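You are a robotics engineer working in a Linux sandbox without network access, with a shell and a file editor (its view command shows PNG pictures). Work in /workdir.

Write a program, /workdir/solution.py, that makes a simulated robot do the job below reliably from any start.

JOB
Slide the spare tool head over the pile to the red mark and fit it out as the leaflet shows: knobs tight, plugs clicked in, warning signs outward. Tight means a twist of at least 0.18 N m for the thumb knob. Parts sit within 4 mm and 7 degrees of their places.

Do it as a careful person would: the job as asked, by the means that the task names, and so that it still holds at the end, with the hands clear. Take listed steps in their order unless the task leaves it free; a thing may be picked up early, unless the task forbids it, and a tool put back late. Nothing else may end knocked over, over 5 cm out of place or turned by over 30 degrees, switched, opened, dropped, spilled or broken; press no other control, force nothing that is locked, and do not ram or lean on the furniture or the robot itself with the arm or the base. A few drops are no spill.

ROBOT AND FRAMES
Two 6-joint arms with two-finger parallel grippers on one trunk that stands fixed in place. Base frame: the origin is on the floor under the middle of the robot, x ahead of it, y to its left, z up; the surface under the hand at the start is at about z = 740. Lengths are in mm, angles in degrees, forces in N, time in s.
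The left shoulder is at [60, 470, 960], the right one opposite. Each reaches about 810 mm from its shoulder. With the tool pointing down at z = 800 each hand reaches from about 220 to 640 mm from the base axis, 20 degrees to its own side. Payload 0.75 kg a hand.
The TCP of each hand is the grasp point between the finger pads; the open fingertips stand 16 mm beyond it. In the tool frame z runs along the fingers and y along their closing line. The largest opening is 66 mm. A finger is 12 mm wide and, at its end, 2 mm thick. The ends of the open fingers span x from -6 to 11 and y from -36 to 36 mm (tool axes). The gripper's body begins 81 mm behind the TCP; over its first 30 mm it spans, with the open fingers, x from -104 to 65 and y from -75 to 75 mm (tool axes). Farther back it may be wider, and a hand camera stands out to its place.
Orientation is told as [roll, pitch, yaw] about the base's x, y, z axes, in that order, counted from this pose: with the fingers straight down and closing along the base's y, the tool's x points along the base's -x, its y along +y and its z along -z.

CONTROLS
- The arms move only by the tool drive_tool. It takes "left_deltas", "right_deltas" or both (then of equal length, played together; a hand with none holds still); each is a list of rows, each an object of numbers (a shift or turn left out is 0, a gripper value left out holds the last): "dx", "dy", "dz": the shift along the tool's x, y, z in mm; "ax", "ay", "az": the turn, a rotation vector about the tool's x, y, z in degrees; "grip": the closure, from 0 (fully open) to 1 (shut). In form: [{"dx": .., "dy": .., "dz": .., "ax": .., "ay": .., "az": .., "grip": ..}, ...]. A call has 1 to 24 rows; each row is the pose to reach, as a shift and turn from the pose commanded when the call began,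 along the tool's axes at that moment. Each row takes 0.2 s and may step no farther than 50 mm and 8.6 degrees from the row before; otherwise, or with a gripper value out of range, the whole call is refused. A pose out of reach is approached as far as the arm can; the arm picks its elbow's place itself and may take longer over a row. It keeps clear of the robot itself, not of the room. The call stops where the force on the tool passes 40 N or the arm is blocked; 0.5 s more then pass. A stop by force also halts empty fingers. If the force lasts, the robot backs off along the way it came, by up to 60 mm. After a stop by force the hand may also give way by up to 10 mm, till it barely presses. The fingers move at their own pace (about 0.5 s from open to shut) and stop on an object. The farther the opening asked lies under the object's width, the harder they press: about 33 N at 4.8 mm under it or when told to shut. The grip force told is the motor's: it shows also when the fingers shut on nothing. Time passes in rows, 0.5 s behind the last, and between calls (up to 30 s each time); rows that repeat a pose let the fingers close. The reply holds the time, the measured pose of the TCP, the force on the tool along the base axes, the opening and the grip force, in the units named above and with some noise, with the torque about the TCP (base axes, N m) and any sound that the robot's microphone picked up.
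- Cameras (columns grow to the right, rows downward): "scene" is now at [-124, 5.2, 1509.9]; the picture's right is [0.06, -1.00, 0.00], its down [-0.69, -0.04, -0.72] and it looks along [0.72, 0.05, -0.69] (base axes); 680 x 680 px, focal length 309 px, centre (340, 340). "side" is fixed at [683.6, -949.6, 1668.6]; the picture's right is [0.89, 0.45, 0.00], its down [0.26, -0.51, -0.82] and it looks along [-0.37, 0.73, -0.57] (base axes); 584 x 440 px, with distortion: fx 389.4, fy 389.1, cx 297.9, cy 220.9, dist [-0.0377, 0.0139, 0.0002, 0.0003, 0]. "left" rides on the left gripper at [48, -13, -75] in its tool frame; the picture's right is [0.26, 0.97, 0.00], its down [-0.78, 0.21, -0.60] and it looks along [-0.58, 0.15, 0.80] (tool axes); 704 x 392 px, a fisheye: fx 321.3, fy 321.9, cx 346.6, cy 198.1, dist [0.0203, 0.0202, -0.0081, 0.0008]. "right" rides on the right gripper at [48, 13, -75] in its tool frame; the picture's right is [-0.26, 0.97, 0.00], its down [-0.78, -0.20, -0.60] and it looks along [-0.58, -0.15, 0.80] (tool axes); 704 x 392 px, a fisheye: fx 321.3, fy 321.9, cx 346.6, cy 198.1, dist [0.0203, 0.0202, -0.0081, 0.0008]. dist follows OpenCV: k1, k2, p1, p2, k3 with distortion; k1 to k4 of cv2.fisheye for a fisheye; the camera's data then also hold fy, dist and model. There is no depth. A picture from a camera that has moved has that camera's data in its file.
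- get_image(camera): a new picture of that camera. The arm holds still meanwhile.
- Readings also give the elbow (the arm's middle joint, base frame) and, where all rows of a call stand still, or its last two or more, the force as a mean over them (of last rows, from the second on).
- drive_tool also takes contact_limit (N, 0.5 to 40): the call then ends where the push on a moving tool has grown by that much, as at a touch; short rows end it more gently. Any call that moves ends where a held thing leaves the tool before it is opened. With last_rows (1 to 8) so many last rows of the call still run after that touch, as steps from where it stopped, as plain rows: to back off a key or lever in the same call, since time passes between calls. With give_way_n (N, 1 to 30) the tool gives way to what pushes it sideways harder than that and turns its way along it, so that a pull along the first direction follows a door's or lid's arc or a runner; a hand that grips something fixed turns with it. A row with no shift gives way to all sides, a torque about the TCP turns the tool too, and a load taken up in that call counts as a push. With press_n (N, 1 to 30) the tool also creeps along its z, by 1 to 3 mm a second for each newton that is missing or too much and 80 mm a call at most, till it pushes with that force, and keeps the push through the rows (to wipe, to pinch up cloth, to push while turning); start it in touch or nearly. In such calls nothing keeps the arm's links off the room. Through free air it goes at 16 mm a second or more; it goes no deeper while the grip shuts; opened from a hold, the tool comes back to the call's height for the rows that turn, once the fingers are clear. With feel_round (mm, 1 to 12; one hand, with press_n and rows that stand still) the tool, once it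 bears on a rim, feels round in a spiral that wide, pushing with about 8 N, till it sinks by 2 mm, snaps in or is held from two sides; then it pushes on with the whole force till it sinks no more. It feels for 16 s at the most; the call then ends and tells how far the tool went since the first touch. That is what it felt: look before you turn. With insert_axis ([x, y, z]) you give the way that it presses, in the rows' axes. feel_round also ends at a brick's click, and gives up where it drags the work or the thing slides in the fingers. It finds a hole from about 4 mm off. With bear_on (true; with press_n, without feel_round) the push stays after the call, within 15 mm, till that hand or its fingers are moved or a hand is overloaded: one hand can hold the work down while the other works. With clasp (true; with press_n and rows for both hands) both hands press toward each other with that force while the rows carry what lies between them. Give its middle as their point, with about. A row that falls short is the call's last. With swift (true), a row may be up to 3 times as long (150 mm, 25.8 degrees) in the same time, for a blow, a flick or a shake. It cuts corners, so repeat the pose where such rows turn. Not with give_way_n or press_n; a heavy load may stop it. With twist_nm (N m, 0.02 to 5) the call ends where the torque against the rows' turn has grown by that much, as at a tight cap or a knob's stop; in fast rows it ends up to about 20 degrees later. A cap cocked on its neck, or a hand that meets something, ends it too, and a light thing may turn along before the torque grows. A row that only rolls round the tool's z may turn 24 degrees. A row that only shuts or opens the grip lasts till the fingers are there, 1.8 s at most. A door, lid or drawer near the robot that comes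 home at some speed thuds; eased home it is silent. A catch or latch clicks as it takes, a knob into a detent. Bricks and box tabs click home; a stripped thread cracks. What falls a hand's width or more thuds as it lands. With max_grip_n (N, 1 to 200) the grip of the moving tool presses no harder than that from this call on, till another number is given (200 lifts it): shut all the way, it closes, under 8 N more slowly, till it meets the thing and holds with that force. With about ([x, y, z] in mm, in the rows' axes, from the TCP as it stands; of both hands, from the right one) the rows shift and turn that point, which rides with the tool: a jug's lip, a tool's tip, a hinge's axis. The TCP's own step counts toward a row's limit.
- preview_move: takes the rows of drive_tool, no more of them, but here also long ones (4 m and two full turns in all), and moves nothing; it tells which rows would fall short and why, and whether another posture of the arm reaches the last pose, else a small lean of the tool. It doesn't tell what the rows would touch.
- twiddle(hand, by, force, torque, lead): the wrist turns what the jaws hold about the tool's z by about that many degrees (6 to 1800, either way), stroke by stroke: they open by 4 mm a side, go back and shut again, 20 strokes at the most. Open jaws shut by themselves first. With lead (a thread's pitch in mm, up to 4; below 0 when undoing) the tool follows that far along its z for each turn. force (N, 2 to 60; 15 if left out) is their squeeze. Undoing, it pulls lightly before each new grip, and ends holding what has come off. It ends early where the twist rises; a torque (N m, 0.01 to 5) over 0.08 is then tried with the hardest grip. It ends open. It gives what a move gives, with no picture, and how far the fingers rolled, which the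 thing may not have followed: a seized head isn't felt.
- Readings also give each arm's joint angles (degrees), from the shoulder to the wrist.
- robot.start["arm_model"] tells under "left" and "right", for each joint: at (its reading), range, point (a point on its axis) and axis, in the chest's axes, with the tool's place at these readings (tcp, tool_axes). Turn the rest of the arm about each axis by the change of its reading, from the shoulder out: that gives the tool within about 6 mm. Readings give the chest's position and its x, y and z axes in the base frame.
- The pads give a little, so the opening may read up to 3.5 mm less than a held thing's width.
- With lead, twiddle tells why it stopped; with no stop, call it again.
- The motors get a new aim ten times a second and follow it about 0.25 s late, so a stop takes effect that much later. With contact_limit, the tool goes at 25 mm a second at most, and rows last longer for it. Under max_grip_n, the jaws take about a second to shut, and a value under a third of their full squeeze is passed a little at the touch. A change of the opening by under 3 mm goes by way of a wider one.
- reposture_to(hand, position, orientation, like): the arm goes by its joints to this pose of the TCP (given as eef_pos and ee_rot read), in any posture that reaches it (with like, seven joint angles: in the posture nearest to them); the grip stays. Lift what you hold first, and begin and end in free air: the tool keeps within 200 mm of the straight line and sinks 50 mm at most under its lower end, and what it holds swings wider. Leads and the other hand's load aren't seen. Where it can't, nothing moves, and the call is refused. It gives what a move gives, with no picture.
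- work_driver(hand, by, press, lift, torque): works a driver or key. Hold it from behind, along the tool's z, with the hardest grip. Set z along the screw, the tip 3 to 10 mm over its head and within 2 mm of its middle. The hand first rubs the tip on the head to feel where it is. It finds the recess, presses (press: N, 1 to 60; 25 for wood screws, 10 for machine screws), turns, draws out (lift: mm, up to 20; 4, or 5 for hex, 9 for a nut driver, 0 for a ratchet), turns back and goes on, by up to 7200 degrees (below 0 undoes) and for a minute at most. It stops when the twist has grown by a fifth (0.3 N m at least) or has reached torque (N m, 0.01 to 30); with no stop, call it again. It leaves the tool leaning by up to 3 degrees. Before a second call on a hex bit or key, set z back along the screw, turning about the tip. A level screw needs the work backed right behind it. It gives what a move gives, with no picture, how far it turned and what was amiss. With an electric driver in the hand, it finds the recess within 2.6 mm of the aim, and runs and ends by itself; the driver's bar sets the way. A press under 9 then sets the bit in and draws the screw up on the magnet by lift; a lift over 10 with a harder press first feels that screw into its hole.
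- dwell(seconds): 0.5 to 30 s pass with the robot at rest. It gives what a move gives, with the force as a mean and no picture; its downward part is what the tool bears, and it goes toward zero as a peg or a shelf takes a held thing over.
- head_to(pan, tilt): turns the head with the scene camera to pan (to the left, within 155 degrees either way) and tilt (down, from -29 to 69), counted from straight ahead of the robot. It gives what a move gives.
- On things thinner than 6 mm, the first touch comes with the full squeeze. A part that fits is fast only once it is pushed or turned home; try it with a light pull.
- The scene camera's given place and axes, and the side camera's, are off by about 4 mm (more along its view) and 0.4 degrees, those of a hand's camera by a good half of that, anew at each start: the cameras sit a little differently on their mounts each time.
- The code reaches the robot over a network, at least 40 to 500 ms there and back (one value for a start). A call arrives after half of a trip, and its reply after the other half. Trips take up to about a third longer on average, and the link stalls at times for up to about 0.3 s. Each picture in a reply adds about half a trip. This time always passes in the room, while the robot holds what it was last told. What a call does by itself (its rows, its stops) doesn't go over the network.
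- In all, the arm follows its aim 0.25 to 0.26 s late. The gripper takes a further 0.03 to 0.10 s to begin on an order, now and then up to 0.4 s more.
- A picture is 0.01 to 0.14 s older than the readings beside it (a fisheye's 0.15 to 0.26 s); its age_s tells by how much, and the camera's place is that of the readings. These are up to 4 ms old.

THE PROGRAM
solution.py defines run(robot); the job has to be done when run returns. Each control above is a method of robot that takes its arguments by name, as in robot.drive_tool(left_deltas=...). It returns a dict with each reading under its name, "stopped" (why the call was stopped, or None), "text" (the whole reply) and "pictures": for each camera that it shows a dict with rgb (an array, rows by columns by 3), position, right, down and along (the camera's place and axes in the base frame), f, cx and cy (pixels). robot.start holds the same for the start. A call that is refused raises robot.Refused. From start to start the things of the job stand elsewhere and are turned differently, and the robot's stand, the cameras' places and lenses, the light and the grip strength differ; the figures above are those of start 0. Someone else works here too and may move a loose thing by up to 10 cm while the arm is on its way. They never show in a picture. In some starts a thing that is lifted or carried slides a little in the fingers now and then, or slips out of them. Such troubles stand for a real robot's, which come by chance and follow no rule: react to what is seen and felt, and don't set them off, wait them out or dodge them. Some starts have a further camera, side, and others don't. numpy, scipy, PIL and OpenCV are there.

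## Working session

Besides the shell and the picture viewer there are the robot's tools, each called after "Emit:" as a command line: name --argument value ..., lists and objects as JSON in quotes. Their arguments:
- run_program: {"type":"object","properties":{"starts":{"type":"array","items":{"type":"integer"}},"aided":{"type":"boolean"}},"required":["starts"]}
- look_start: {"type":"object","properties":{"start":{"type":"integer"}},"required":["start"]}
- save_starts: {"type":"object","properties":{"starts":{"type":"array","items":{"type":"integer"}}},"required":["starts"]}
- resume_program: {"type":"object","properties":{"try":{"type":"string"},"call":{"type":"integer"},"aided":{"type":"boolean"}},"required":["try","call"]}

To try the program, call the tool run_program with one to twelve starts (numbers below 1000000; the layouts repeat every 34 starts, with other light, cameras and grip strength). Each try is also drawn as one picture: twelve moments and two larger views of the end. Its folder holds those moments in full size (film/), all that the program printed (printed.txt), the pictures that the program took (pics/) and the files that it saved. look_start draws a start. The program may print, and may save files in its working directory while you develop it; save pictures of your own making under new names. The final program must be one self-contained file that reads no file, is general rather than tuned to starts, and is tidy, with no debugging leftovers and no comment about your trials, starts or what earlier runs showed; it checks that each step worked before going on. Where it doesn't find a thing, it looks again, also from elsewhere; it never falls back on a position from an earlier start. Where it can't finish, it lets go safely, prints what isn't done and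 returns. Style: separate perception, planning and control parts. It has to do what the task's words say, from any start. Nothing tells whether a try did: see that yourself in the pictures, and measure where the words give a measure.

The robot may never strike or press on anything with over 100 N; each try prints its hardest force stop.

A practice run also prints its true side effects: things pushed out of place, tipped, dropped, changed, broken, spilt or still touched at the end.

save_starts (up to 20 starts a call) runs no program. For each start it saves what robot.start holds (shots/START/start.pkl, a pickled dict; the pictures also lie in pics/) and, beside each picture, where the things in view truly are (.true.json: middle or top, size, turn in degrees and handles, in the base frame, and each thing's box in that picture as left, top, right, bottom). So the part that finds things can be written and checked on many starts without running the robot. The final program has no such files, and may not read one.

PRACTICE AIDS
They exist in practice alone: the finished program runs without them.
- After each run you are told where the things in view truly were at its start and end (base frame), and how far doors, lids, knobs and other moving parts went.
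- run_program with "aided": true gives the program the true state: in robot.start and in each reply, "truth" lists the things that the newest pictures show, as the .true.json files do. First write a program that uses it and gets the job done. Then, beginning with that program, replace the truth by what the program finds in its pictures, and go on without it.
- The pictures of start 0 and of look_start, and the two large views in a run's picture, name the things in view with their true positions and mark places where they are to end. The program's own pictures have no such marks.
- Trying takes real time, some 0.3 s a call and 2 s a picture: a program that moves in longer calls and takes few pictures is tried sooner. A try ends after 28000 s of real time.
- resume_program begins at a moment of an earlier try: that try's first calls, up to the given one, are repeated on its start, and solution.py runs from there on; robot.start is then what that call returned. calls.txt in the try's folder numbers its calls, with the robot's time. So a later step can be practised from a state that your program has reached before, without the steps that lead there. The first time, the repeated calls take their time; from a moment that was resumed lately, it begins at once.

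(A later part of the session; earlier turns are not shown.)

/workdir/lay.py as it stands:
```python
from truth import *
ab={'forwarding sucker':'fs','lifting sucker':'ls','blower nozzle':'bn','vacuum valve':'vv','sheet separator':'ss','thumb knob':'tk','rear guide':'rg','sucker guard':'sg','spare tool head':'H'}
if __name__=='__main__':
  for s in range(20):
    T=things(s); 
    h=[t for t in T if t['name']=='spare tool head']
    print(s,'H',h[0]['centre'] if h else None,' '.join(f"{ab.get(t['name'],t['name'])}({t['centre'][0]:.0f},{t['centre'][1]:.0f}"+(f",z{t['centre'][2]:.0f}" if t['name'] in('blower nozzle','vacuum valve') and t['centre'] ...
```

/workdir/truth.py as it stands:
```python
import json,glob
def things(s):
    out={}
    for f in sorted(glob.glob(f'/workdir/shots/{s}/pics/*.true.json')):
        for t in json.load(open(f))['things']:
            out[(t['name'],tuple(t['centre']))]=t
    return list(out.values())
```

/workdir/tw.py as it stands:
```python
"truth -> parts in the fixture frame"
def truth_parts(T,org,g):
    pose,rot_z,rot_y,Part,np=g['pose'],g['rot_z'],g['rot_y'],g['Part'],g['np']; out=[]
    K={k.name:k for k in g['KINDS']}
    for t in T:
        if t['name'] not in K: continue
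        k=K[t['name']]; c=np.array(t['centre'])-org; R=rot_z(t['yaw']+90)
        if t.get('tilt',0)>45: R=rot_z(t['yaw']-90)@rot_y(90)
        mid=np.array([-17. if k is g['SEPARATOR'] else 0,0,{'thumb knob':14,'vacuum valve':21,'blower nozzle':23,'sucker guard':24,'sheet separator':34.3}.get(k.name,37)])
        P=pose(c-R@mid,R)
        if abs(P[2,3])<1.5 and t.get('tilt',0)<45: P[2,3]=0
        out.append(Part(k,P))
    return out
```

```bash
cd /workdir && cat src/70_hand*
```

```text
# =============================================================================
# Control: a hand that looks, takes, carries and fits parts
# =============================================================================

SEEN = 0.35                 # the least share of a part's edges that a picture has to bear out
BITING, TIGHT = 0.2, 0.29   # N m that the wrist reads, its own friction included, as a knob seats and once it is tight
SEARCH = vec(*[radius * rot_z(angle)[:, 0] for radius, count in ((0.0, 2), (1.0, 6), (2.0, 9))
               for angle in np.arange(count) * 360 / count])     # where a hole is tried, from where it is seen


class Lost(Trouble):
    """A part is not where it was believed."""

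    def __init__(self, part, how):
        super().__init__(f"the {part.kind.name} {how}")
        self.part = part


class Hand(Arm):
    """An arm with its camera and planner, and the part that it holds.

    A place is given as a function that tells its pose, since seats ride with the head.
    """

    def __init__(self, robot, side, bench):
        super().__init__(robot, side)
        self.bench, self.planner = bench, Planner(side, self.calibration, bench)
        self.part, self.hold = None, None       # the held part and its pose in the tool's frame
        self.grasp, self.held_width = 0, 0.0
        self.witness = None                     # the other hand, while its camera watches the held part

    # -- looking and moving about ------------------------------------------------

    def look(self, screens=()):
        """Take a picture, and learn from the fixture in it where the hand and the head truly are."""
        self._follow()
        view, bench = self.picture(), self.bench
        start, doubt = view.pose, self.calibration.doubt(self.joints)
        view.fit = fit_camera(view, bench.fixture(), [*bench.part_things(), *screens], doubt)
        shift = head_shift(view, bench.head, [*bench.things()[1:], *screens])
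        if shift:
            bench.move_head(shift)
            view.pose = start
            view.fit = fit_camera(view, bench.fixture(), [*bench.part_things(), *screens], doubt)
        if view.fit:
            self.calibration.learn(self.joints, view.pose, view.fit.covariance)
            self.drift = view.pose @ inverse(self.calibration.camera(self.joints))
        return view

    def _follow(self):
        if self.part:
            self.part.pose = self.tool @ self.hold

    def drive(self, aims, **options):
        done = super().drive(aims, **options)
        self._follow()
        if self.part and self.width < self.held_width - min(3.0, 0.6 * self.held_width):
            part, self.part = self.part, None
            raise Lost(part, f"slipped out of the {self.side} hand")
        return done

    @property
    def shape(self):
        return hand_at(self.side, self.tool, self.width)

    def go(self, goal, obstacles=()):
        """Travel to a pose by a clear way."""
        if self.adrift:
            self.anchor(self.tool)
        load = apply(self.hold, self.part.kind.skin) if self.part else None
        route = self.planner.route(self.tool, goal, self.width, [*self.bench.things(self.part), *obstacles], load)
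        if norm(goal[:3, 3] - self.tool[:3, 3]) > 60:
            self.drift = np.eye(4)
        if not self.travel(route, pace=25 if self.part else 45):
            raise Trouble(f"the {self.side} hand was stopped on its way")

    def look_from(self, tool, obstacles=()):
        """Look, with the fingers open, from a pose or from as near to it as the hand gets."""
        self.set_opening(OPENING)
        with contextlib.suppress(Trouble):
            self.go(tool, obstacles)
        return self.look(obstacles)

    @property
    def rest(self):
        return self.bench.base @ pose((330, self.outward * 500, 1060), leaning(self.outward * 5, 10))

    def park(self, obstacles=()):
        if norm(self.tool[:3, 3] - self.rest[:3, 3]) > 40:
            self.go(self.rest, obstacles)

    def back_off(self, stance, fence=False):
        """Let go without strain, and draw the open hand away.

        fence: the fingers first open just a little, so that a part cannot topple as it comes to rest.
        """
        self.press(0 * UP, 2)
        self.part = None
        if fence:
            self.set_opening(min(self.width + 5.5, stance.opening))
        self.set_opening(stance.opening)
        self.line(shifted(self.tool, stance.way_out))

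    # -- the head ------------------------------------------------------------------

    def slide(self, stance):
        """Take the head's red handle and move it along its rails to the mark."""
        self.set_opening(stance.opening)
        self.go(stance.outside)
        self.look()
        handle = apply(stance.tool, PINCH)
        handle[1] = apply(self.bench.head, HANDLE)[1]
        self.line(shifted(stance.tool, handle - apply(stance.tool, PINCH)))
        self.settle(handle, PINCH, vec(1, 1, 3))
        self.set_opening(0, 20)
        start = apply(self.tool, PINCH)
        self.settle(start + (0, self.bench.head_miss, 0), PINCH, vec(3, 0.4, 3))
        self.bench.move_head((apply(self.tool, PINCH) - start)[1])
        self.back_off(stance)
        self.look()

    # -- taking ----------------------------------------------------------------------

    @contextlib.contextmanager
    def _around(self, part, stance):
        """Bring the open fingers around a part. They leave it again if there is trouble."""
        self.set_opening(stance.opening)
        self.go(stance.outside)
        grasp = inverse(part.pose) @ stance.tool
        self._sight(part, 3.0)
        self.line(part.pose @ grasp)
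        try:
            self._sight(part, 1.5)
            self.settle(apply(part.pose @ grasp, PINCH), PINCH, vec(0.7, 0.7, 1.2))
            yield
        except Trouble:
            self.back_off(stance)
            raise

    def take(self, part, transfer):
        """Pinch the part and lift it."""
        with self._around(part, transfer.take):
            flat = part.kind.topples and self._lowest(transfer.take.tool) < 4.0
            if flat:        # it is pinched with the fingertips bearing lightly on the table
                self.glide(-(self._lowest(self.tool) + 2.0) * UP, pace=2.5)
                self.touch_down(9)
            low, depth = self.tool, self.bench.depth(part.kind, part.pose)
            before = self._grip(part, transfer, 0 if flat else 3 + max(0.0, depth))
            if not self._rise(low[2, 3] + max(LIFT, depth + 18)):
                self.line(low)
                raise Lost(part, "is stuck")
        turned = norm(twist_between(before, self.hold)[3:]) > 5
        self.watch_hold(*[before, blend(before, self.hold, 0.5)] * turned)

    def take_over(self, giver, transfer):
        """Pinch the part that the other hand holds out. That one then lets go, and goes to its rest."""
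        part, stance = giver.part, transfer.take
        grasp = part.kind.grasps[transfer.grasp]
        bite = FINGERTIP - apply(inverse(grasp), part.kind.sites[transfer.grasp])[2]
        grasp = grasp @ pose(max(0.0, 4.5 - bite) * UP)
        self.set_opening(stance.opening)
        self.go(stance.outside, giver.shape)
        try:
            for back, doubt in ((35, 5.0), (12, 2.0), (0, 1.5)):
                self.line(part.pose @ grasp @ pose(-back * UP))
                where, fit = fit_offered(self.picture(), part, giver.tool, giver.shape, doubt)
                if fit.support < SEEN:
                    raise Trouble(f"the {self.side} hand does not make out the {part.kind.name} held out to it")
                part.pose = where
            across = self.tool[:3, 1]       # the shutting fingers may push it into the other hand, but not out of it
            self.settle(apply(part.pose @ grasp, PINCH) - across * (across @ giver.tool[:3, 2]), PINCH, vec(1, 1, 1))
            self._grip(part, transfer)
        except Trouble:
            self.back_off(stance)
            self.park(giver.shape)
            raise
        giver.part = None
        if self.adrift:
            giver.command, giver.adrift = giver.read_tool, True
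        giver.back_off(transfer.offer.put)
        giver.park(self.shape)
        self.watch_hold()

    def _lowest(self, tool):
        return apply(tool, finger_skins(self.width))[:, 2].min()

    def _grip(self, part, transfer, rise=0.0):
        """Shut the fingers on a part, and return its pose in the tool's frame as it was before.

        A part that is askew to them is first raised by rise, to turn to the pads.
        """
        before = inverse(self.tool) @ part.pose
        width, widest = part.kind.widths[transfer.grasp], transfer.take.width + 4
        self.set_opening(0, 5)
        if rise and width + 0.6 < self.width < widest:
            self.glide(rise * UP)
            for squeeze in (8, 12, 18):
                self.set_opening(0, squeeze)
        self.set_opening(0, 200)
        if not max(1.0, width - 4) < self.width < widest:
            raise Lost(part, "was missed by the fingers")
        self.part, self.hold = part, centred(before, part.kind, transfer.grasp)
        self.grasp, self.held_width = transfer.grasp, min(self.width, width - 1)
        return before

    def _rise(self, height):
        """Lift the hand, making up for the sag under its load. False if it is held down."""
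        self.glide((height - self.tool[2, 3]) * UP)
        if self.tool[2, 3] < height - 8:
            self.glide(min(15.0, height - self.tool[2, 3]) * UP)
        return self.tool[2, 3] > height - 14

    def _sight(self, part, doubt):
        """See where the part is now, unless something hides it from here."""
        where, fit = fit_standing(self.look(), part, self.bench.things(part), doubt)
        if fit.count >= 15:
            if fit.support < SEEN:
                raise Lost(part, "is not where it was")
            part.pose = where

    def watch_hold(self, *guesses):
        """See how the part lies between the fingers. A witness sees best how it has slid and swung."""
        view, kind, things, free = self.look(), self.part.kind, self.bench.things(self.part), 1.0
        if self.witness:
            hold, fit = fit_held(self.witness.look(self.shape), view.tool, kind.body, self.hold,
                                 things + self.shape, ALONG_PADS)
            if fit.support > SEEN:
                self.hold, free = hold, 1 - ALONG_PADS
        hold, fit = max((fit_held(view, view.tool, kind.held_body, guess, things, free)
                         for guess in (self.hold, *guesses)), key=lambda pair: pair[1].support)
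        if fit.support > SEEN:
            self.hold = hold
        self._follow()

    # -- putting ---------------------------------------------------------------------

    def bring(self, place, tool, height):
        """Carry the part till it hangs straight, at a height over its place. False if it will not."""
        kind = self.part.kind
        for _ in range(5):
            goal = shifted(holding(kind, place(), self.hold, tool), height * UP)
            miss = twist_between(self.tool, goal)
            if (angle_between(goal[:3, 2], tool[:3, 2]) > 25 or self.planner.strain(goal, 1.1) == np.inf
                    or min(self.planner.room(goal, self.width, self.bench.things(self.part))) < 1):
                return False
            if norm(miss[:3]) > 30:
                self.go(goal)
            elif norm(miss[3:] * (1, 1, 2 if kind is GUARD else 1)) > 1.2:
                self.line(goal)
            else:
                return True
            self.watch_hold()
        return norm(miss[3:]) < 2.5

    def tip_miss(self, place):
        """Where the held part's tip is, from where it is to end."""
        tip = self.part.kind.tip
        return apply(self.tool @ self.hold, tip) - apply(place(), tip)

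    def height_over(self, place):
        """How far the held part has still to sink, at the end that is higher."""
        toes = self.part.kind.toes
        return (apply(self.tool @ self.hold, toes) - apply(place(), toes))[:, 2].max()

    def shift_tip(self, place, offset, pace=5):
        self.glide(offset - self.tip_miss(place), apply(self.hold, self.part.kind.tip), pace)

    def settle_tip(self, place, offset, slack=0.35):
        tip = self.part.kind.tip
        self.settle(apply(place(), tip) + offset, apply(self.hold, tip), vec(slack, slack, 1.2))

    def stand(self, spot, stance):
        """Stand or lay the part on the table, as straight as its hold allows."""
        part = self.part
        if not self.bring(lambda: spot, stance.tool, 12):
            self.go(shifted(stance.tool, 20 * UP))
            self.watch_hold()
        for height in (4.5, 1.7):
            lowest = min(apply(part.pose, part.kind.skin)[:, 2].min(), self._lowest(self.tool) + 1.0)
            self.settle(apply(self.tool, PINCH) + (height - lowest) * UP, PINCH, vec(3, 3, 0.8))
        self.back_off(stance, fence=True)
        if spot[2, 2] > 0.9:
            part.pose = pose(part.pose[:3, 3] * (1, 1, 0), aligning(part.pose[:3, 2], UP) @ part.pose[:3, :3])
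        else:
            part.pose = self.bench.settled(part.kind, part.pose, 0)

    def hold_out(self, place):
        """Bring the part to a pose in the air, for the other hand."""
        self.go(place @ inverse(self.hold))
        self.watch_hold()

    def raise_clear(self):
        """Raise the held part clear of the head."""
        self.line(shifted(self.tool, np.clip(PLATE_TOP + 25 - self.part.pose[2, 3], 15, 90) * UP))
        self.watch_hold()

    def _enter(self, place, stance):
        """Set the part's tip into its hole, or onto its stud. Returns the offset that did it.

        The hold is judged beforehand, where the tip does not merge with the hole's wall.
        Each try allows for the way that the tip has strayed in those before.
        """
        kind, strays = self.part.kind, []
        depth = min(5.0, kind.entry - kind.short + 1)

        def before():
            return shifted(place() @ kind.slant, kind.lead_in)

        for aside in SEARCH * (0.6 if kind is GUARD else 1.0):
            if strays:
                aside = aside - np.sum(strays, 0) / (len(strays) + 1)
                self.shift_tip(place, kind.high * UP + kind.lead_in + aside)
                self.watch_hold()
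            if not self.bring(before, stance.tool, kind.high):
                raise Trouble(f"the {kind.name} has slid too far in the fingers")
            over = (kind.entry + 3) * UP + aside
            self.settle_tip(place, over)
            self.look()
            self.settle_tip(place, over)
            for _ in range(2):
                self.shift_tip(place, (kind.entry - depth) * UP + aside, pace=2.5)
                self.watch_hold()
                if not kind.entry - depth / 2 < self.height_over(place) < kind.entry - 0.8:
                    break
            if self.height_over(place) < kind.entry - depth / 2:
                return self.tip_miss(place) * (1, 1, 0)
            strays.append(self.tip_miss(place) * (1, 1, 0) - aside)
            self.shift_tip(place, over + UP)
        raise Trouble(f"the {kind.name} did not go in")

    @contextlib.contextmanager
    def _witnessed(self, place, stance, other):
        """The camera sees a held guard edge-on. So the other hand's watches it from the front, if there is room."""
        if self.part.kind is GUARD:
            self.bring(place, stance.tool, GUARD.high)
            tool = other.planner.vantage(apply(place(), GUARD.middle), self.shape)
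            if tool is not None and norm(self.tip_miss(place)) < 50:
                self.witness = other
                other.look_from(tool, self.shape)
                self.watch_hold()
        try:
            yield
        finally:
            if self.witness:
                self.witness = None
                other.park(self.shape)

    def fit(self, seat, stance, other):
        """Put the held part into one of its seats on the head, and let it go."""
        part, kind = self.part, self.part.kind

        def place():
            return self.bench.seat(kind, seat)

        try:
            with self._witnessed(place, stance, other):
                self._insert(place, stance)
        except Lost:
            if norm((part.pose - place())[:2, 3]) > 25:     # else it may have slid into its seat, as a look will show
                self.back_off(stance)
                raise
        self.back_off(stance)
        part.pose, part.seat, part.fast = shifted(place(), kind.bite * UP * (not self.clicked)), seat, self.clicked

    def _insert(self, place, stance):
        kind = self.part.kind
        for _ in range(3):
            self.clicked = False
            aside = self._enter(place, stance)
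            if self._push_home(place, aside):
                return
            self.shift_tip(place, kind.high * UP + aside)
            self.watch_hold()
        raise Trouble(f"the {kind.name} did not go home")

    def _push_home(self, place, aside):
        """Lower the part that has entered. True once it has clicked in, or is deep enough to be let go.

        Fingers that are nearly level would slide off a plug as they press. It is let go, to be taken anew.
        """
        kind = self.part.kind
        while self.tip_miss(place)[2] > kind.short + 1.5 and not self.clicked:
            height = self.tip_miss(place)[2]
            self.shift_tip(place, max(kind.short, height - 15) * UP + aside)
            if self.tip_miss(place)[2] > height - 1:
                break
        if kind is GUARD:       # it swings in the fingers where one end is held up
            self.watch_hold()
        if not kind.clicks:
            return self.height_over(place) < kind.short + 4
        if angle_between(self.tool[:3, 2], -UP) > 66:
            return self.tip_miss(place)[2] < kind.entry / 2
        return self._click()

    def _click(self):
        for force in (6, 12, 18, 24):
            if not self.clicked:
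                self.press(-force * UP)
        return self.clicked

    def press_in(self, plug, transfer):
        """Take a plug that stands loose in its hole, and press it home. Its height will show if that has worked."""
        with self._around(plug, transfer.take):
            self.clicked = False
            self._grip(plug, transfer)
            self._click()
        self.back_off(transfer.take)
        plug.pose, plug.fast = self.bench.seat(plug.kind, plug.seat), True

    def square(self, separator, stance):
        """Push a separator's web flat against the plate's edge, which turns it straight."""
        self.set_opening(2)
        self.go(stance.outside)
        self.look()
        self.line(stance.tool)
        self.settle(apply(stance.tool, PINCH), PINCH, vec(2, 1, 1.5))
        x, _, z = apply(inverse(separator.pose) @ self.tool, finger_skins(self.width)).T
        self.glide(vec(WEB_FLUSH - x[z < SEPARATOR.height].max(), 0, 0), pace=2.5)
        self.press(vec(3, 0, 0))
        self.line(stance.tool)
        self.line(stance.outside)

    def sweep(self, plan):
        """Draw the held guard along the lane behind the frame."""
        for _ in range(2):
            way_in, way_out, cost = plan.path(self.hold)
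            if cost == np.inf:
                raise Trouble("the sucker guard has slid too far in the fingers")
            self.go(way_in[0])
            self.watch_hold()
        self.travel(way_in, pace=12)
        self.look()
        self.travel(way_out, pace=3)

    # -- tightening ------------------------------------------------------------------

    def tighten(self, knob, stroke):
        """Turn a knob down its stud, stroke by stroke, till it takes the twist."""
        planned, middle, twists = knob.pose[:3, 3].copy(), len(stroke.tools) // 2, []

        def path():
            return pose(knob.pose[:3, 3] - planned) @ stroke.tools

        self.set_opening(stroke.OPENING)
        self.go(shifted(path()[middle], 25 * UP))
        self.look()
        self.line(path()[middle])
        try:
            self.travel(path()[middle::-1], swift=True)
            for _ in range(3 + int(3000 / stroke.sweep)):
                self._sight_knob(knob)
                knob.fast = self._stroke(knob, path(), stroke, twists)
                self.set_opening(stroke.OPENING)
                if knob.fast:
                    return
                self.travel(path()[::-1], swift=True)
            raise Trouble("a thumb knob did not come tight")
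        finally:
            self.set_opening(stroke.OPENING)
            self.line(shifted(self.tool, 30 * UP))

    def _sight_knob(self, knob):
        where, fit = fit_seated(self.look(), knob, self.bench.things(knob))
        height = where[2, 3] - self.bench.seat(KNOB, knob.seat)[2, 3]
        if fit.support > SEEN and -1.5 < height < THREAD + 3:
            knob.pose[2, 3] = where[2, 3]

    def _stroke(self, knob, tools, stroke, twists):
        """Grip the knob and turn it along the poses. True once the twists that it took are those of a tight knob."""
        axis = PINCH * (0, 0, 1)
        self.settle(apply(tools[0], axis), axis, vec(0.6, 0.6, 1.2))
        self.set_opening(0, 200)
        if abs(self.width - KNOB.widths[0]) > 4.5:
            raise Lost(knob, "is not on its stud")
        room = max(0.0, knob.pose[2, 3] - self.bench.seat(KNOB, knob.seat)[2, 3])
        sinks = np.minimum(np.arange(len(tools)) * stroke.STEP / 360 * KNOB_PITCH, room)
        knob.pose[2, 3] -= sinks[-1]
        helix = [shifted(tool, -sink * UP) for tool, sink in zip(tools, sinks)]
        done = 1
        while done < len(helix):
            count = 1 if twists else 3 if room - sinks[done] < 1.3 else 16
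            self.travel(helix[done:done + count], force=-2 * UP)
            done += count
            if self.twist > BITING and room < 2.5:
                twists.append(self.twist)
            highest = np.sort(twists)[::-1]
            if highest[:2].sum() / 2 > TIGHT + 0.06 or highest[:5].sum() / 5 > TIGHT:
                return True
        return False
```

```bash
cd /workdir && cat build.py && python build.py && wc solution.py && grep -nE "print|open\(|truth|pickle|imwrite|TODO|debug|trial|earlier|tried|np\.load|\.save" solution.py; awk 'length>120' solution.py | wc -l; python -m pyflakes solution.py 2>&1 | head; cat src/60_arm*
```

```text
import glob,sys
def source(): return ''.join(open(f).read() for f in sorted(glob.glob('/workdir/src/*.py')))
def load(g):
    for f in sorted(glob.glob('/workdir/src/*.py')): exec(compile(open(f).read(),f,'exec'),g)
if __name__=='__main__':
    s=source()
    for f in sys.argv[1:]: s+='\n'+open(f).read()
    open('/workdir/solution.py','w').write(s.rstrip('\n')+'\n'); print(len(s.split('\n')),'lines')
3165 lines
  3164  18630 155719 solution.py
18:    """Something did not go as planned; the step may be tried again."""
1102:    start, tried = view.pose, []
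1117:        tried.append((fit, view.pose))
1118:    fit, found = max(tried, key=lambda pair: pair[0].support)
1151:def fit_thing(view, thing, screens, freedom, pivot, trials=()):
1152:    """Fit a body's pose to the view, starting also from the likeliest of some trial twists.
1159:    if len(trials) and len(points) >= 8:
1160:        motions = np.array([nudged(np.eye(4), twist, pivot) for twist in trials])
1194:        trials = twist_grid(*shifts, *axes, *[(4 * yaw, 1)] * part.shows_yaw)
1195:        return fit_thing(view, part.thing, screens, freedom, part.middle, trials)
1215:        trials = twist_grid((1.2 * axes[:, 0], slide), (1.5 * axes[:, 2], slide), (3 * axes[:, 4], swing))
1217:                               np.unique(trials, axis=0))
2124:def plan_sweep(planners, part, earlier):
2127:    The more sweeps were made earlier, the closer this one keeps to the table and the frame.
2131:        sweeps = [Sweep(planner, part, guards[0], max(1.0, 3.5 - earlier)) for planner in planners]
2354:               for angle in np.arange(count) * 360 / count])     # where a hole is tried, from where it is seen
3129:                print(f"Trying again: {trouble}.")
3162:            print(f"Stopped: {trouble}.")
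3164:    print("Not done: " + "; ".join(undone) + "." if undone else "The head stands at the mark and is fitted out.")
0
python3.13: No module named pyflakes


# =============================================================================
# Control: one arm
# =============================================================================

class Arm:
    """Moves one arm in the fixture's frame, allowing for the sag and play of its joints.

    A joint rests while its aim lies within its play of a certain lead over it, and is
    dragged along beyond that. Within the play it creeps slowly toward the middle.
    """

    SAG = vec(0, 2.65, 0.8, 0, 1.5, 0)                  # degrees per metre of lever
    PLAY, PLAY_BY_LEVER = vec(0.15, 0.1, 0.52, 0.12, 0.28, 0.2), vec(0, 1.8, 0, 0, 0, 0)
    CREEP = vec(0.07, 0.02, 0.11, 0.04, 0.11, 0.07)     # share of the way to the middle, per second
    STIFFNESS = vec(100, 280, 500, 20, 55, 20)          # N m per radian

    def __init__(self, robot, side):
        self.robot, self.side = robot, side
        self.outward = outward(side)
        self.linkage = Linkage(vec(*robot.start["chest position"]) + robot.start["arm_model"][side]["point"][1])
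        self._note(robot.start)
        camera = View(robot.start["pictures"][side]).read_pose
        mount = pose((47.6, -12.8 * self.outward, -75), self.read_tool[:3, :3].T @ camera[:3, :3])
        self.camera_offset = camera[:3, 3] - apply(self.read_tool, mount[:3, 3])
        self.calibration = Calibration(self.linkage, mount)
        self.command = self.read_tool       # the pose that the robot was last told, in its base frame
        self.bias = np.zeros(6)             # what the last moves added to the joints' leads
        self.drift = np.eye(4)              # what the last picture added to the calibration
        self.adrift = True                  # whether the command is known only roughly, as after a stop
        self.closure = 0.0
        self.clicked = False                # whether a click was heard since this was last reset

    # -- readings ----------------------------------------------------------------

    def _note(self, reading):
        self.reading = reading
        self.joints, self.read_at = self.linkage.joints(self.read_tool), time.process_time()

    def read(self, name):
        return self.reading[f"{self.side}_{name}"]

    @property
    def read_tool(self):
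        axes = Rotation.from_euler("xyz", self.read("ee_rot"), degrees=True).as_matrix() @ DOWNWARD
        return pose(self.read("eef_pos"), axes)

    @property
    def tool(self):
        return self.drift @ self.calibration.tool(self.joints)

    @property
    def width(self):
        return self.read("width")

    @property
    def twist(self):
        """The torque that the hand gives about its own axis, in N m."""
        return -float(self.read("moment") @ self.read_tool[:3, 2])

    def picture(self):
        """A view from the hand's camera, posed by the calibration."""
        view = View(self.robot.get_image(camera=self.side)["pictures"][self.side], self.width)
        flange = shifted(view.read_pose, -self.camera_offset) @ inverse(self.calibration.read_mount)
        self.joints, self.read_at = self.linkage.joints(flange), time.process_time()
        view.pose = self.drift @ self.calibration.camera(self.joints)
        view.mount = self.calibration.seen_mount
        return view

    # -- the joints' sag and play ------------------------------------------------

    def _slack(self, joints, force=0 * UP):
        """How far each joint's aim leads it at rest under a force, and its play about that."""
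        levers = self.linkage.jacobian(joints)[:3] * np.degrees(0.001)
        give = np.degrees(force @ levers / self.STIFFNESS)
        return self.SAG * levers[2] + give, self.PLAY - self.PLAY_BY_LEVER * levers[2]

    def _aim(self, joints, sense=0.0, force=0 * UP):
        """The command under which the joints, moving in this sense, come to rest here."""
        lead, play = self._slack(joints, force)
        return self.linkage.tool(joints + lead + play * sense)

    def _learn_bias(self, before, commands):
        """A joint that the last row dragged along shows where the edge of its play is."""
        lead, play = self._slack(self.joints)
        middles = self.linkage.joints(np.array(commands)) - lead - self.bias
        for middle in middles:
            before = before.clip(middle - play, middle + play)
        miss, strain = before - self.joints, middles[-1] - self.joints
        if np.abs(miss).max() < 1.0:
            gain = 0.2 * miss * (np.abs(middles[-1] - before) > 0.99 * play)
            self.bias = (self.bias + gain.clip(strain - play, strain + play)).clip(-0.5, 0.5)

    def _joints_for(self, tools):
        return self.calibration.joints(inverse(self.drift) @ np.array(tools))

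    # -- commands ----------------------------------------------------------------

    def drive(self, aims, **options):
        """Run through the commands, a row or more for each. False if the robot stopped short."""
        poses, last, before = [], self.command, self.joints
        longest = 3 if options.get("swift") else 1
        for aim in aims:
            step = twist_between(last, aim)
            count = 1 + int(max(norm(step[:3]) / 49, norm(step[3:]) / 8.5) / longest)
            poses += [blend(last, aim, (i + 1) / count) for i in range(count)]
            last = aim
        while poses:
            count = 8 if longest > 1 and norm(twist_between(self.command, poses[:8][-1])[3:]) > 100 else 24
            steps = [inverse(self.command) @ p for p in poses[:count]]
            rows = [dict(zip(("dx", "dy", "dz", "ax", "ay", "az", "grip"),
                             map(float, np.r_[step[:3, 3], turn_vector(step), self.closure])))
                    for step in steps]
            self._note(self.robot.drive_tool(**{f"{self.side}_deltas": rows}, **options))
            self.clicked |= any(line.startswith("heard") and ("snap" in line or "click" in line)
                                for line in self.reading["text"].splitlines())
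            if self.reading["stopped"] or "out of reach" in self.reading["text"]:
                self.command, self.adrift = self.read_tool, True
                return False
            self.command, poses = poses[:count][-1], poses[count:]
        self._learn_bias(before, aims)
        return True

    def anchor(self, tool):
        """Go to a pose by the joints; from then on the command is known."""
        self.command, self.adrift = self._aim(self._joints_for(tool)), False
        angles = Rotation.from_matrix(self.command[:3, :3] @ DOWNWARD).as_euler("xyz", degrees=True)
        try:
            self._note(self.robot.reposture_to(hand=self.side, position=self.command[:3, 3].tolist(),
                                               orientation=angles.tolist(), like=self.read("joint angles")))
        except self.robot.Refused:
            self.command, self.adrift = self.read_tool, True

    def travel(self, tools, force=0 * UP, swift=False, pace=45.0):
        """Pass through the poses, joint by joint, bearing down with a force."""
        aims, last = [], self.joints
        for joints in self._joints_for(tools):
            change = joints - last
            sweep = self.linkage.jacobian(last + change / 2) @ change
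            count = 1 + int(max(norm(sweep[:3]) / pace, norm(sweep[3:]) / (22 if swift else 8.3)))
            sense = (change / 0.1).clip(-1, 1)
            aims += [self._aim(last + change * (i + 1) / count, sense, force) for i in range(count)]
            last = joints
        return self.drive(aims + aims[-1:], swift=swift)

    def line(self, goal, pace=12.0):
        """Go to a pose in a straight line."""
        start = self.tool
        count = 1 + int(norm(goal[:3, 3] - start[:3, 3]) / pace)
        return self.travel([blend(start, goal, (i + 1) / count) for i in range(count)])

    def glide(self, shift, point=PINCH, pace=8.0):
        """Shift a point of the tool in a straight line, and leave the commanded turn as it is.

        This is the arm's steadiest motion. The rows are found by trying them on the
        model of the joints.
        """
        command, joints, start = self.command, self.joints, apply(self.tool, point)
        lead, play = self._slack(joints)
        strain = self.linkage.joints(command) - lead - self.bias - joints
        joints = joints + strain.clip(-play, play) * self.CREEP * min(4.0, time.process_time() - self.read_at + 0.4)
        swing, heeded = self.linkage.jacobian(joints)[:3, 0], np.eye(3)
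        if abs(shift @ unit(swing)) < 0.35:     # the waist is left in the middle of its play
            command, heeded = shifted(command, -strain[0] * swing), heeded - np.outer(unit(swing), unit(swing))
        aims, count = [], 1 + int(norm(shift) / pace)
        for i in range(count):
            for _ in range(60):
                middle = self.linkage.joints(command) - lead - self.bias
                rest = (joints + (middle - joints) * self.CREEP / count).clip(middle - play, middle + play)
                reached = apply(self.drift @ self.calibration.tool(rest), point)
                miss = heeded @ (start + shift * (i + 1) / count - reached)
                if norm(miss) < 0.08 or self.linkage.stretch(command) > self.linkage.FULL_STRETCH:
                    break
                command = shifted(command, 0.45 * miss @ self.calibration.stand[:3, :3])
            aims.append(command)
            joints = rest
        if not self.drive(aims):
            raise Trouble(f"the {self.side} hand was stopped")

    def settle(self, goal, point, slack, tries=3):
        """Glide till a point of the tool is within slack (along x, y and z) of the goal."""
        for _ in range(tries):
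            miss = goal - apply(self.tool, point)
            if norm(miss / slack) <= 1:
                return
            self.glide(miss, point)

    def press(self, force, rows=3):
        """Bear on what the tool touches with about this force; 0 takes all strain off the joints."""
        sense = np.sign(force @ self.linkage.jacobian(self.joints)[:3])
        aim = self._aim(self.joints, sense, force)
        return self.drive([blend(self.command, aim, min(1.0, (i + 1) / 2)) for i in range(rows)])

    def touch_down(self, force):
        """Creep down till the tool bears on something with about this force."""
        for _ in range(6):
            height = self.tool[2, 3]
            self.press(-force * UP)
            if self.tool[2, 3] > height - 0.8:
                return

    def set_opening(self, width, squeeze=None):
        """Open or shut the fingers where the hand stands."""
        closure, self.closure = self.closure, float(np.clip(1 - width / OPENING, 0, 1))
        if squeeze:
            self.drive([self.command] * 2, max_grip_n=squeeze)
        elif closure != self.closure:
            self.drive([self.command] * 2)
```

```bash
cd /workdir && time python mock.py 9 2>&1 | tail -15
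```

```text
== tighten left 0 304.0 t 117.0
== ls 1 left 1 g 8 20/-31 20/-50 cost 1.3 t 167.0
== ls 0 left 1 g 10 40/46 40/-60 cost 2.9 t 184.0
== fs 0 right 1 g 8 20/60 20/40 cost 0.3 t 200.0
== fs 1 left 1 g 8 20/3 20/-40 cost 0.7 t 218.0
== vv 0 left 1 g 1 50/-88 50/160 cost 4.8 t 235.0
== bn 1 right 1 g 30 30/55 30/50 cost 1.8 t 252.0
== bn 0 left 1 g 30 30/-68 30/-50 cost 2.3 t 272.0
== sg 0 right 1 g 8 20/90 20/90 cost 1.7 t 290.0
== rg 0 right 1 g 175 10/90 10/90 cost 1.3 t 311.0
== rg 1 right 2 g 174 0/90 0/130 cost 1.5 t 328.0
== rg 1 left 1 g 260 20/-50 20/-90 cost 0.6 t 342.0
>>> The head stands at the mark and is fitted out.
real time 42 robot 363.0 MB 195 cpu 120
The head stands at the mark and is fitted out.
real	1m8.467s
user	1m33.710s
sys	0m2.001s
```

```bash
cd /workdir && cp -r src src_054 && cp solution.py solution_054.py
```

```text
(no output)
```

Emit:
run_program --starts '[32,33,204,224,249,300,417,531]'

```text
start 32: the program ran to its end; ended at 1709 s after 825 calls; force stops 0; side effects: none; picture: runs/054_start32/film.png
truly, at the start (base frame, mm): lifting sucker middle [407.0, 6.0, 777.0], turned -129.0 degrees; forwarding sucker middle [659.0, 347.0, 777.0], turned -35.0 degrees; sheet separator middle [674.0, -307.0, 774.0], turned -64.0 degrees; rear guide middle [545.0, -340.0, 777.0], turned -90.0 degrees; lifting sucker middle [399.0, 299.0, 777.0], turned 124.0 degrees; forwarding sucker middle [361.0, 127.0, 777.0], turned 165.0 degrees; sheet separator middle [379.0, -134.0, 774.0], turned 117.0 degrees; rear guide middle [545.0, -430.0, 777.0], turned -90.0 degrees; sucker guard middle [615.0, -385.0, 764.0], turned -90.0 degrees; blower nozzle middle [422.0, 421.0, 763.0], turned -63.0 degrees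; thumb knob middle [451.0, -545.0, 754.0], turned 18.0 degrees; blower nozzle middle [370.0, -46.0, 763.0], turned -61.0 degrees; thumb knob middle [365.0, -289.0, 754.0], turned -44.0 degrees; vacuum valve middle [449.0, 55.0, 762.0], turned 100.0 degrees; spare tool head middle [539.0, -29.0, 836.0], slid to 0.0 (shut 0.0, open 40.0)
truly, at the end (base frame, mm): lifting sucker middle [531.0, -94.0, 829.0], turned -139.0 degrees; forwarding sucker middle [531.0, 5.0, 829.0], turned -66.0 degrees; sheet separator middle [463.0, 17.0, 809.0], turned -91.0 degrees; rear guide middle [545.0, -340.0, 777.0], turned -90.0 degrees; lifting sucker middle [531.0, -47.0, 829.0], turned -176.0 degrees; forwarding sucker middle [533.0, -143.0, 829.0], turned 144.0 degrees; sheet separator middle [464.0, -157.0, 809.0], turned -90.0 degrees; rear guide middle [545.0, -430.0, 777.0], turned -90.0 degrees; sucker guard middle [615.0, -385.0, 764.0], turned -90.0 degrees; blower nozzle middle [482.0, -48.0, 839.0], turned -2.0 degrees; thumb knob middle [482.0, 16.0, 858.0], turned -15.0 degrees; blower nozzle middle [482.0, -92.0, 840.0], turned -76.0 degrees; thumb knob middle [482.0, -156.0, 858.0], turned -55.0 degrees; vacuum valve middle [449.0, 55.0, 762.0], turned 100.0 degrees
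truly, parts that move: spare tool head slides from 0 (shut) to 40 (open) mm: 0 at the start, 0 to 41 on the way, 39.8 at the end
Trying again: the vacuum valve is not where it was.
Not done: 1 x vacuum valve not fitted; 1 x sucker guard not fitted; 2 x rear guide not fitted.

start 33: the program ran to its end; ended at 1238 s after 710 calls; force stops 2, the hardest at 45 N; side effects: none; picture: runs/054_start33/film.png
truly, at the start (base frame, mm): lifting sucker middle [564.0, 534.0, 777.0], turned 176.0 degrees; forwarding sucker middle [602.0, 452.0, 777.0], turned 79.0 degrees; sheet separator middle [702.0, -267.0, 774.0], turned -121.0 degrees; rear guide middle [495.0, -190.0, 777.0], turned -90.0 degrees; lifting sucker middle [319.0, 212.0, 777.0], turned -11.0 degrees; forwarding sucker middle [315.0, 430.0, 777.0], turned 43.0 degrees; sheet separator middle [421.0, -159.0, 774.0], turned -149.0 degrees; rear guide middle [495.0, -280.0, 777.0], turned -90.0 degrees; sucker guard middle [565.0, -235.0, 764.0], turned -90.0 degrees; blower nozzle middle [751.0, 344.0, 763.0], turned -6.0 degrees; thumb knob middle [310.0, -78.0, 754.0], turned -86.0 degrees; blower nozzle middle [392.0, 188.0, 763.0], turned 17.0 degrees; thumb knob middle [350.0, -391.0, 754.0], turned -167.0 degrees; vacuum valve middle [629.0, 287.0, 761.0], turned -152.0 degrees; spare tool head middle [489.0, 121.0, 836.0], slid to 0.0 (shut 0.0, open 40.0)
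truly, at the end (base frame, mm): lifting sucker middle [480.0, 56.0, 829.0], turned 96.0 degrees; forwarding sucker middle [481.0, 7.0, 829.0], turned 49.0 degrees; sheet separator middle [414.0, 167.0, 809.0], turned -90.0 degrees; rear guide middle [495.0, -190.0, 777.0], turned -90.0 degrees; lifting sucker middle [479.0, 105.0, 829.0], turned -1.0 degrees; forwarding sucker middle [481.0, 155.0, 829.0], turned 13.0 degrees; sheet separator middle [413.0, -6.0, 809.0], turned -90.0 degrees; rear guide middle [495.0, -280.0, 777.0], turned -90.0 degrees; sucker guard middle [565.0, -235.0, 764.0], turned -90.0 degrees; blower nozzle middle [432.0, 102.0, 840.0], turned 1.0 degrees; thumb knob middle [432.0, 166.0, 858.0], turned -90.0 degrees; blower nozzle middle [387.0, 198.0, 748.0], turned -15.0 degrees; thumb knob middle [432.0, -6.0, 858.0], turned 137.0 degrees; vacuum valve middle [536.0, 50.0, 853.0], turned -154.0 degrees
truly, parts that move: spare tool head slides from 0 (shut) to 40 (open) mm: 0 at the start, 0 to 59.9 on the way, 40 at the end
Trying again: the blower nozzle is not where it was.
Trying again: the left hand was stopped.
Trying again: the blower nozzle was missed by the fingers.
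Not done: 1 x blower nozzle not fitted; 1 x sucker guard not fitted; 2 x rear guide not fitted.

start 204: the program ran to its end; ended at 1615 s after 938 calls; force stops 0; side effects: none; picture: runs/054_start204/film.png
truly, at the start (base frame, mm): lifting sucker middle [757.0, 316.0, 777.0], turned -130.0 degrees; forwarding sucker middle [457.0, 593.0, 777.0], turned -115.0 degrees; sheet separator middle [640.0, -42.0, 774.0], turned 159.0 degrees; rear guide middle [495.0, -190.0, 777.0], turned -90.0 degrees; lifting sucker middle [618.0, 409.0, 777.0], turned 89.0 degrees; forwarding sucker middle [429.0, 327.0, 777.0], turned -104.0 degrees; sheet separator middle [332.0, -364.0, 774.0], turned 14.0 degrees; rear guide middle [495.0, -280.0, 777.0], turned -90.0 degrees; sucker guard middle [565.0, -235.0, 764.0], turned -90.0 degrees; blower nozzle middle [340.0, 171.0, 763.0], turned -76.0 degrees; thumb knob middle [672.0, -200.0, 754.0], turned -36.0 degrees; blower nozzle middle [648.0, 225.0, 763.0], turned 153.0 degrees; thumb knob middle [322.0, -118.0, 754.0], turned 168.0 degrees; vacuum valve middle [353.0, 83.0, 761.0], turned 22.0 degrees; spare tool head middle [489.0, 121.0, 836.0], slid to 0.0 (shut 0.0, open 40.0)
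truly, at the end (base frame, mm): lifting sucker middle [480.0, 57.0, 829.0], turned -120.0 degrees; forwarding sucker middle [482.0, 6.0, 829.0], turned -165.0 degrees; sheet separator middle [413.0, 166.0, 809.0], turned -90.0 degrees; rear guide middle [473.0, -44.0, 825.0], turned -90.0 degrees; lifting sucker middle [480.0, 105.0, 829.0], turned 59.0 degrees; forwarding sucker middle [482.0, 155.0, 829.0], turned -124.0 degrees; sheet separator middle [413.0, -6.0, 809.0], turned -90.0 degrees; rear guide middle [473.0, 204.0, 825.0], turned -90.0 degrees; sucker guard middle [454.0, 81.0, 864.0], turned -89.0 degrees; blower nozzle middle [432.0, 102.0, 839.0], turned -106.0 degrees; thumb knob middle [432.0, -6.0, 858.0], turned -34.0 degrees; blower nozzle middle [432.0, 58.0, 840.0], turned 167.0 degrees; thumb knob middle [432.0, 166.0, 858.0], turned 157.0 degrees; vacuum valve middle [536.0, 50.0, 854.0], turned -28.0 degrees
truly, parts that move: spare tool head slides from 0 (shut) to 40 (open) mm: 0 at the start, 0 to 40.7 on the way, 39.9 at the end
The head stands at the mark and is fitted out.

start 224: the program ran to its end; ended at 1201 s after 744 calls; force stops 0; side effects: none; picture: runs/054_start224/film.png
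truly, at the start (base frame, mm): lifting sucker middle [369.0, 483.0, 777.0], turned 155.0 degrees; forwarding sucker middle [310.0, 383.0, 777.0], turned 80.0 degrees; sheet separator middle [473.0, -483.0, 774.0], turned -2.0 degrees; rear guide middle [495.0, -290.0, 777.0], turned -90.0 degrees; lifting sucker middle [380.0, 135.0, 777.0], turned 157.0 degrees; forwarding sucker middle [341.0, 72.0, 777.0], turned -142.0 degrees; sheet separator middle [335.0, -307.0, 774.0], turned -33.0 degrees; rear guide middle [495.0, -380.0, 777.0], turned -90.0 degrees; sucker guard middle [565.0, -335.0, 764.0], turned -90.0 degrees; blower nozzle middle [722.0, 293.0, 763.0], turned 44.0 degrees; thumb knob middle [342.0, -193.0, 754.0], turned 53.0 degrees; blower nozzle middle [333.0, 212.0, 763.0], turned 57.0 degrees; thumb knob middle [303.0, -382.0, 754.0], turned 129.0 degrees; vacuum valve middle [453.0, 500.0, 761.0], turned 131.0 degrees; spare tool head middle [489.0, 21.0, 836.0], slid to 0.0 (shut 0.0, open 40.0)
truly, at the end (base frame, mm): lifting sucker middle [480.0, 4.0, 829.0], turned 165.0 degrees; forwarding sucker middle [482.0, 55.0, 829.0], turned 140.0 degrees; sheet separator middle [413.0, 66.0, 809.0], turned -90.0 degrees; rear guide middle [473.0, -144.0, 825.0], turned -90.0 degrees; lifting sucker middle [479.0, -45.0, 829.0], turned 136.0 degrees; forwarding sucker middle [482.0, -94.0, 829.0], turned -163.0 degrees; sheet separator middle [413.0, -107.0, 809.0], turned -90.0 degrees; rear guide middle [474.0, 104.0, 825.0], turned -90.0 degrees; sucker guard middle [454.0, -21.0, 864.0], turned -90.0 degrees; blower nozzle middle [432.0, -42.0, 839.0], turned -1.0 degrees; thumb knob middle [432.0, 66.0, 858.0], turned -37.0 degrees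; blower nozzle middle [432.0, 2.0, 840.0], turned 117.0 degrees; thumb knob middle [432.0, -106.0, 858.0], turned 134.0 degrees; vacuum valve middle [536.0, -50.0, 853.0], turned -119.0 degrees
truly, parts that move: spare tool head slides from 0 (shut) to 40 (open) mm: 0 at the start, 0 to 44 on the way, 40 at the end
The head stands at the mark and is fitted out.

start 249: the program ran to its end; ended at 1843 s after 1258 calls; force stops 0; side effects: none; picture: runs/054_start249/film.png
truly, at the start (base frame, mm): lifting sucker middle [434.0, 166.0, 777.0], turned -51.0 degrees; forwarding sucker middle [421.0, 265.0, 777.0], turned 34.0 degrees; sheet separator middle [418.0, 2.0, 774.0], turned -51.0 degrees; rear guide middle [595.0, -240.0, 777.0], turned -90.0 degrees; lifting sucker middle [739.0, 266.0, 777.0], turned 140.0 degrees; forwarding sucker middle [622.0, 498.0, 777.0], turned -127.0 degrees; sheet separator middle [452.0, -328.0, 774.0], turned -72.0 degrees; rear guide middle [595.0, -330.0, 777.0], turned -90.0 degrees; sucker guard middle [665.0, -285.0, 764.0], turned -90.0 degrees; blower nozzle middle [750.0, 507.0, 763.0], turned -124.0 degrees; thumb knob middle [474.0, -189.0, 754.0], turned -96.0 degrees; blower nozzle middle [730.0, 169.0, 763.0], turned 168.0 degrees; thumb knob middle [545.0, -348.0, 754.0], turned -160.0 degrees; vacuum valve middle [587.0, 263.0, 761.0], turned -146.0 degrees; spare tool head middle [589.0, 71.0, 836.0], slid to 0.0 (shut 0.0, open 40.0)
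truly, at the end (base frame, mm): lifting sucker middle [581.0, 54.0, 829.0], turned 19.0 degrees; forwarding sucker middle [583.0, -44.0, 829.0], turned -4.0 degrees; sheet separator middle [513.0, 117.0, 809.0], turned -90.0 degrees; rear guide middle [573.0, -93.0, 825.0], turned -90.0 degrees; lifting sucker middle [581.0, 5.0, 829.0], turned 159.0 degrees; forwarding sucker middle [583.0, 104.0, 829.0], turned -167.0 degrees; sheet separator middle [513.0, -57.0, 809.0], turned -90.0 degrees; rear guide middle [573.0, 154.0, 825.0], turned -90.0 degrees; sucker guard middle [553.0, 29.0, 864.0], turned -90.0 degrees; blower nozzle middle [532.0, 8.0, 840.0], turned -163.0 degrees; thumb knob middle [532.0, -56.0, 858.0], turned -174.0 degrees; blower nozzle middle [532.0, 52.0, 840.0], turned -178.0 degrees; thumb knob middle [532.0, 116.0, 858.0], turned -148.0 degrees; vacuum valve middle [636.0, 0.0, 853.0], turned -86.0 degrees
truly, parts that move: spare tool head slides from 0 (shut) to 40 (open) mm: 0 at the start, 0 to 41 on the way, 40 at the end
The head stands at the mark and is fitted out.

start 300: the program ran to its end; ended at 1517 s after 879 calls; force stops 0; side effects: none; picture: runs/054_start300/film.png
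truly, at the start (base frame, mm): lifting sucker middle [740.0, 368.0, 777.0], turned -6.0 degrees; forwarding sucker middle [779.0, 460.0, 777.0], turned -122.0 degrees; sheet separator middle [690.0, -213.0, 774.0], turned -92.0 degrees; rear guide middle [545.0, -140.0, 777.0], turned -90.0 degrees; forwarding sucker middle [512.0, 650.0, 777.0], turned 173.0 degrees; sheet separator middle [353.0, -105.0, 774.0], turned -64.0 degrees; rear guide middle [545.0, -230.0, 777.0], turned -90.0 degrees; sucker guard middle [615.0, -185.0, 764.0], turned -90.0 degrees; blower nozzle middle [359.0, 290.0, 763.0], turned 2.0 degrees; thumb knob middle [385.0, -185.0, 754.0], turned 138.0 degrees; blower nozzle middle [438.0, 304.0, 763.0], turned 120.0 degrees; thumb knob middle [432.0, -273.0, 754.0], turned 17.0 degrees; vacuum valve middle [482.0, 342.0, 762.0], turned -177.0 degrees; spare tool head middle [539.0, 171.0, 836.0], slid to 0.0 (shut 0.0, open 40.0)
truly, at the end (base frame, mm): lifting sucker middle [530.0, 105.0, 829.0], turned 8.0 degrees; forwarding sucker middle [532.0, 56.0, 829.0], turned 157.0 degrees; sheet separator middle [463.0, 45.0, 809.0], turned -91.0 degrees; rear guide middle [525.0, 252.0, 825.0], turned -90.0 degrees; lifting sucker middle [529.0, 155.0, 829.0], turned 163.0 degrees; forwarding sucker middle [531.0, 204.0, 829.0], turned 113.0 degrees; sheet separator middle [463.0, 217.0, 809.0], turned -90.0 degrees; rear guide middle [523.0, 6.0, 825.0], turned -90.0 degrees; sucker guard middle [504.0, 129.0, 864.0], turned -90.0 degrees; blower nozzle middle [482.0, 152.0, 839.0], turned 32.0 degrees; thumb knob middle [482.0, 44.0, 858.0], turned 162.0 degrees; blower nozzle middle [482.0, 108.0, 840.0], turned 103.0 degrees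; thumb knob middle [482.0, 216.0, 858.0], turned 22.0 degrees; vacuum valve middle [586.0, 100.0, 853.0], turned -87.0 degrees
truly, parts that move: spare tool head slides from 0 (shut) to 40 (open) mm: 0 at the start, 0 to 41.8 on the way, 40 at the end
Trying again: the thumb knob is not where it was.
The head stands at the mark and is fitted out.

start 417: the program ran to its end; ended at 1261 s after 736 calls; force stops 0; side effects: none; picture: runs/054_start417/film.png
truly, at the start (base frame, mm): lifting sucker middle [349.0, 322.0, 777.0], turned 156.0 degrees; forwarding sucker middle [351.0, 36.0, 777.0], turned -10.0 degrees; sheet separator middle [377.0, -347.0, 774.0], turned 110.0 degrees; rear guide middle [495.0, -290.0, 777.0], turned -90.0 degrees; lifting sucker middle [459.0, 225.0, 777.0], turned -121.0 degrees; forwarding sucker middle [468.0, 472.0, 777.0], turned -27.0 degrees; sheet separator middle [641.0, -362.0, 774.0], turned -11.0 degrees; rear guide middle [495.0, -380.0, 777.0], turned -90.0 degrees; sucker guard middle [565.0, -335.0, 764.0], turned -90.0 degrees; blower nozzle middle [353.0, 117.0, 763.0], turned -175.0 degrees; thumb knob middle [340.0, -139.0, 754.0], turned 97.0 degrees; blower nozzle middle [552.0, 235.0, 763.0], turned -48.0 degrees; thumb knob middle [327.0, -402.0, 754.0], turned -8.0 degrees; vacuum valve middle [294.0, 272.0, 761.0], turned 112.0 degrees; spare tool head middle [489.0, 21.0, 836.0], slid to 0.0 (shut 0.0, open 40.0)
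truly, at the end (base frame, mm): lifting sucker middle [481.0, 4.0, 829.0], turned 73.0 degrees; forwarding sucker middle [483.0, -94.0, 829.0], turned -29.0 degrees; sheet separator middle [414.0, -107.0, 809.0], turned -90.0 degrees; rear guide middle [474.0, -144.0, 825.0], turned -90.0 degrees; lifting sucker middle [481.0, -45.0, 829.0], turned 138.0 degrees; forwarding sucker middle [482.0, 55.0, 829.0], turned -68.0 degrees; sheet separator middle [413.0, 66.0, 809.0], turned -90.0 degrees; rear guide middle [473.0, 104.0, 825.0], turned -90.0 degrees; sucker guard middle [454.0, -21.0, 864.0], turned -90.0 degrees; blower nozzle middle [432.0, 2.0, 840.0], turned -168.0 degrees; thumb knob middle [432.0, 66.0, 858.0], turned 80.0 degrees; blower nozzle middle [432.0, -42.0, 839.0], turned -36.0 degrees; thumb knob middle [432.0, -106.0, 858.0], turned -17.0 degrees; vacuum valve middle [536.0, -50.0, 854.0], turned -5.0 degrees
truly, parts that move: spare tool head slides from 0 (shut) to 40 (open) mm: 0 at the start, 0 to 43.2 on the way, 39.9 at the end
The head stands at the mark and is fitted out.

start 531: the program ran to its end; ended at 1424 s after 853 calls; force stops 0; side effects: none; picture: runs/054_start531/film.png
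truly, at the start (base frame, mm): lifting sucker middle [361.0, 89.0, 777.0], turned 111.0 degrees; forwarding sucker middle [382.0, 427.0, 777.0], turned -78.0 degrees; sheet separator middle [299.0, -131.0, 774.0], turned 94.0 degrees; rear guide middle [495.0, -340.0, 777.0], turned -90.0 degrees; lifting sucker middle [507.0, 188.0, 777.0], turned -158.0 degrees; forwarding sucker middle [675.0, 191.0, 777.0], turned -4.0 degrees; sheet separator middle [376.0, -64.0, 774.0], turned -103.0 degrees; rear guide middle [495.0, -430.0, 777.0], turned -90.0 degrees; sucker guard middle [565.0, -385.0, 764.0], turned -90.0 degrees; blower nozzle middle [345.0, 195.0, 763.0], turned 155.0 degrees; thumb knob middle [618.0, -507.0, 754.0], turned -49.0 degrees; blower nozzle middle [321.0, 44.0, 763.0], turned -105.0 degrees; thumb knob middle [340.0, -336.0, 754.0], turned -48.0 degrees; vacuum valve middle [651.0, 243.0, 761.0], turned -160.0 degrees; spare tool head middle [489.0, -29.0, 836.0], slid to 0.0 (shut 0.0, open 40.0)
truly, at the end (base frame, mm): lifting sucker middle [481.0, -93.0, 829.0], turned 93.0 degrees; forwarding sucker middle [481.0, -145.0, 829.0], turned -128.0 degrees; sheet separator middle [413.0, 17.0, 809.0], turned -90.0 degrees; rear guide middle [475.0, -192.0, 825.0], turned -90.0 degrees; lifting sucker middle [481.0, -47.0, 829.0], turned -98.0 degrees; forwarding sucker middle [483.0, 3.0, 829.0], turned 25.0 degrees; sheet separator middle [413.0, -156.0, 809.0], turned -90.0 degrees; rear guide middle [475.0, 53.0, 825.0], turned -90.0 degrees; sucker guard middle [455.0, -69.0, 864.0], turned -90.0 degrees; blower nozzle middle [432.0, -92.0, 839.0], turned -143.0 degrees; thumb knob middle [432.0, 16.0, 858.0], turned -41.0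 degrees; blower nozzle middle [432.0, -48.0, 839.0], turned -117.0 degrees; thumb knob middle [432.0, -156.0, 858.0], turned -59.0 degrees; vacuum valve middle [536.0, -100.0, 853.0], turned -121.0 degrees
truly, parts that move: spare tool head slides from 0 (shut) to 40 (open) mm: 0 at the start, 0 to 46.4 on the way, 40 at the end
Trying again: the sheet separator is not in its seat.
The head stands at the mark and is fitted out.
```

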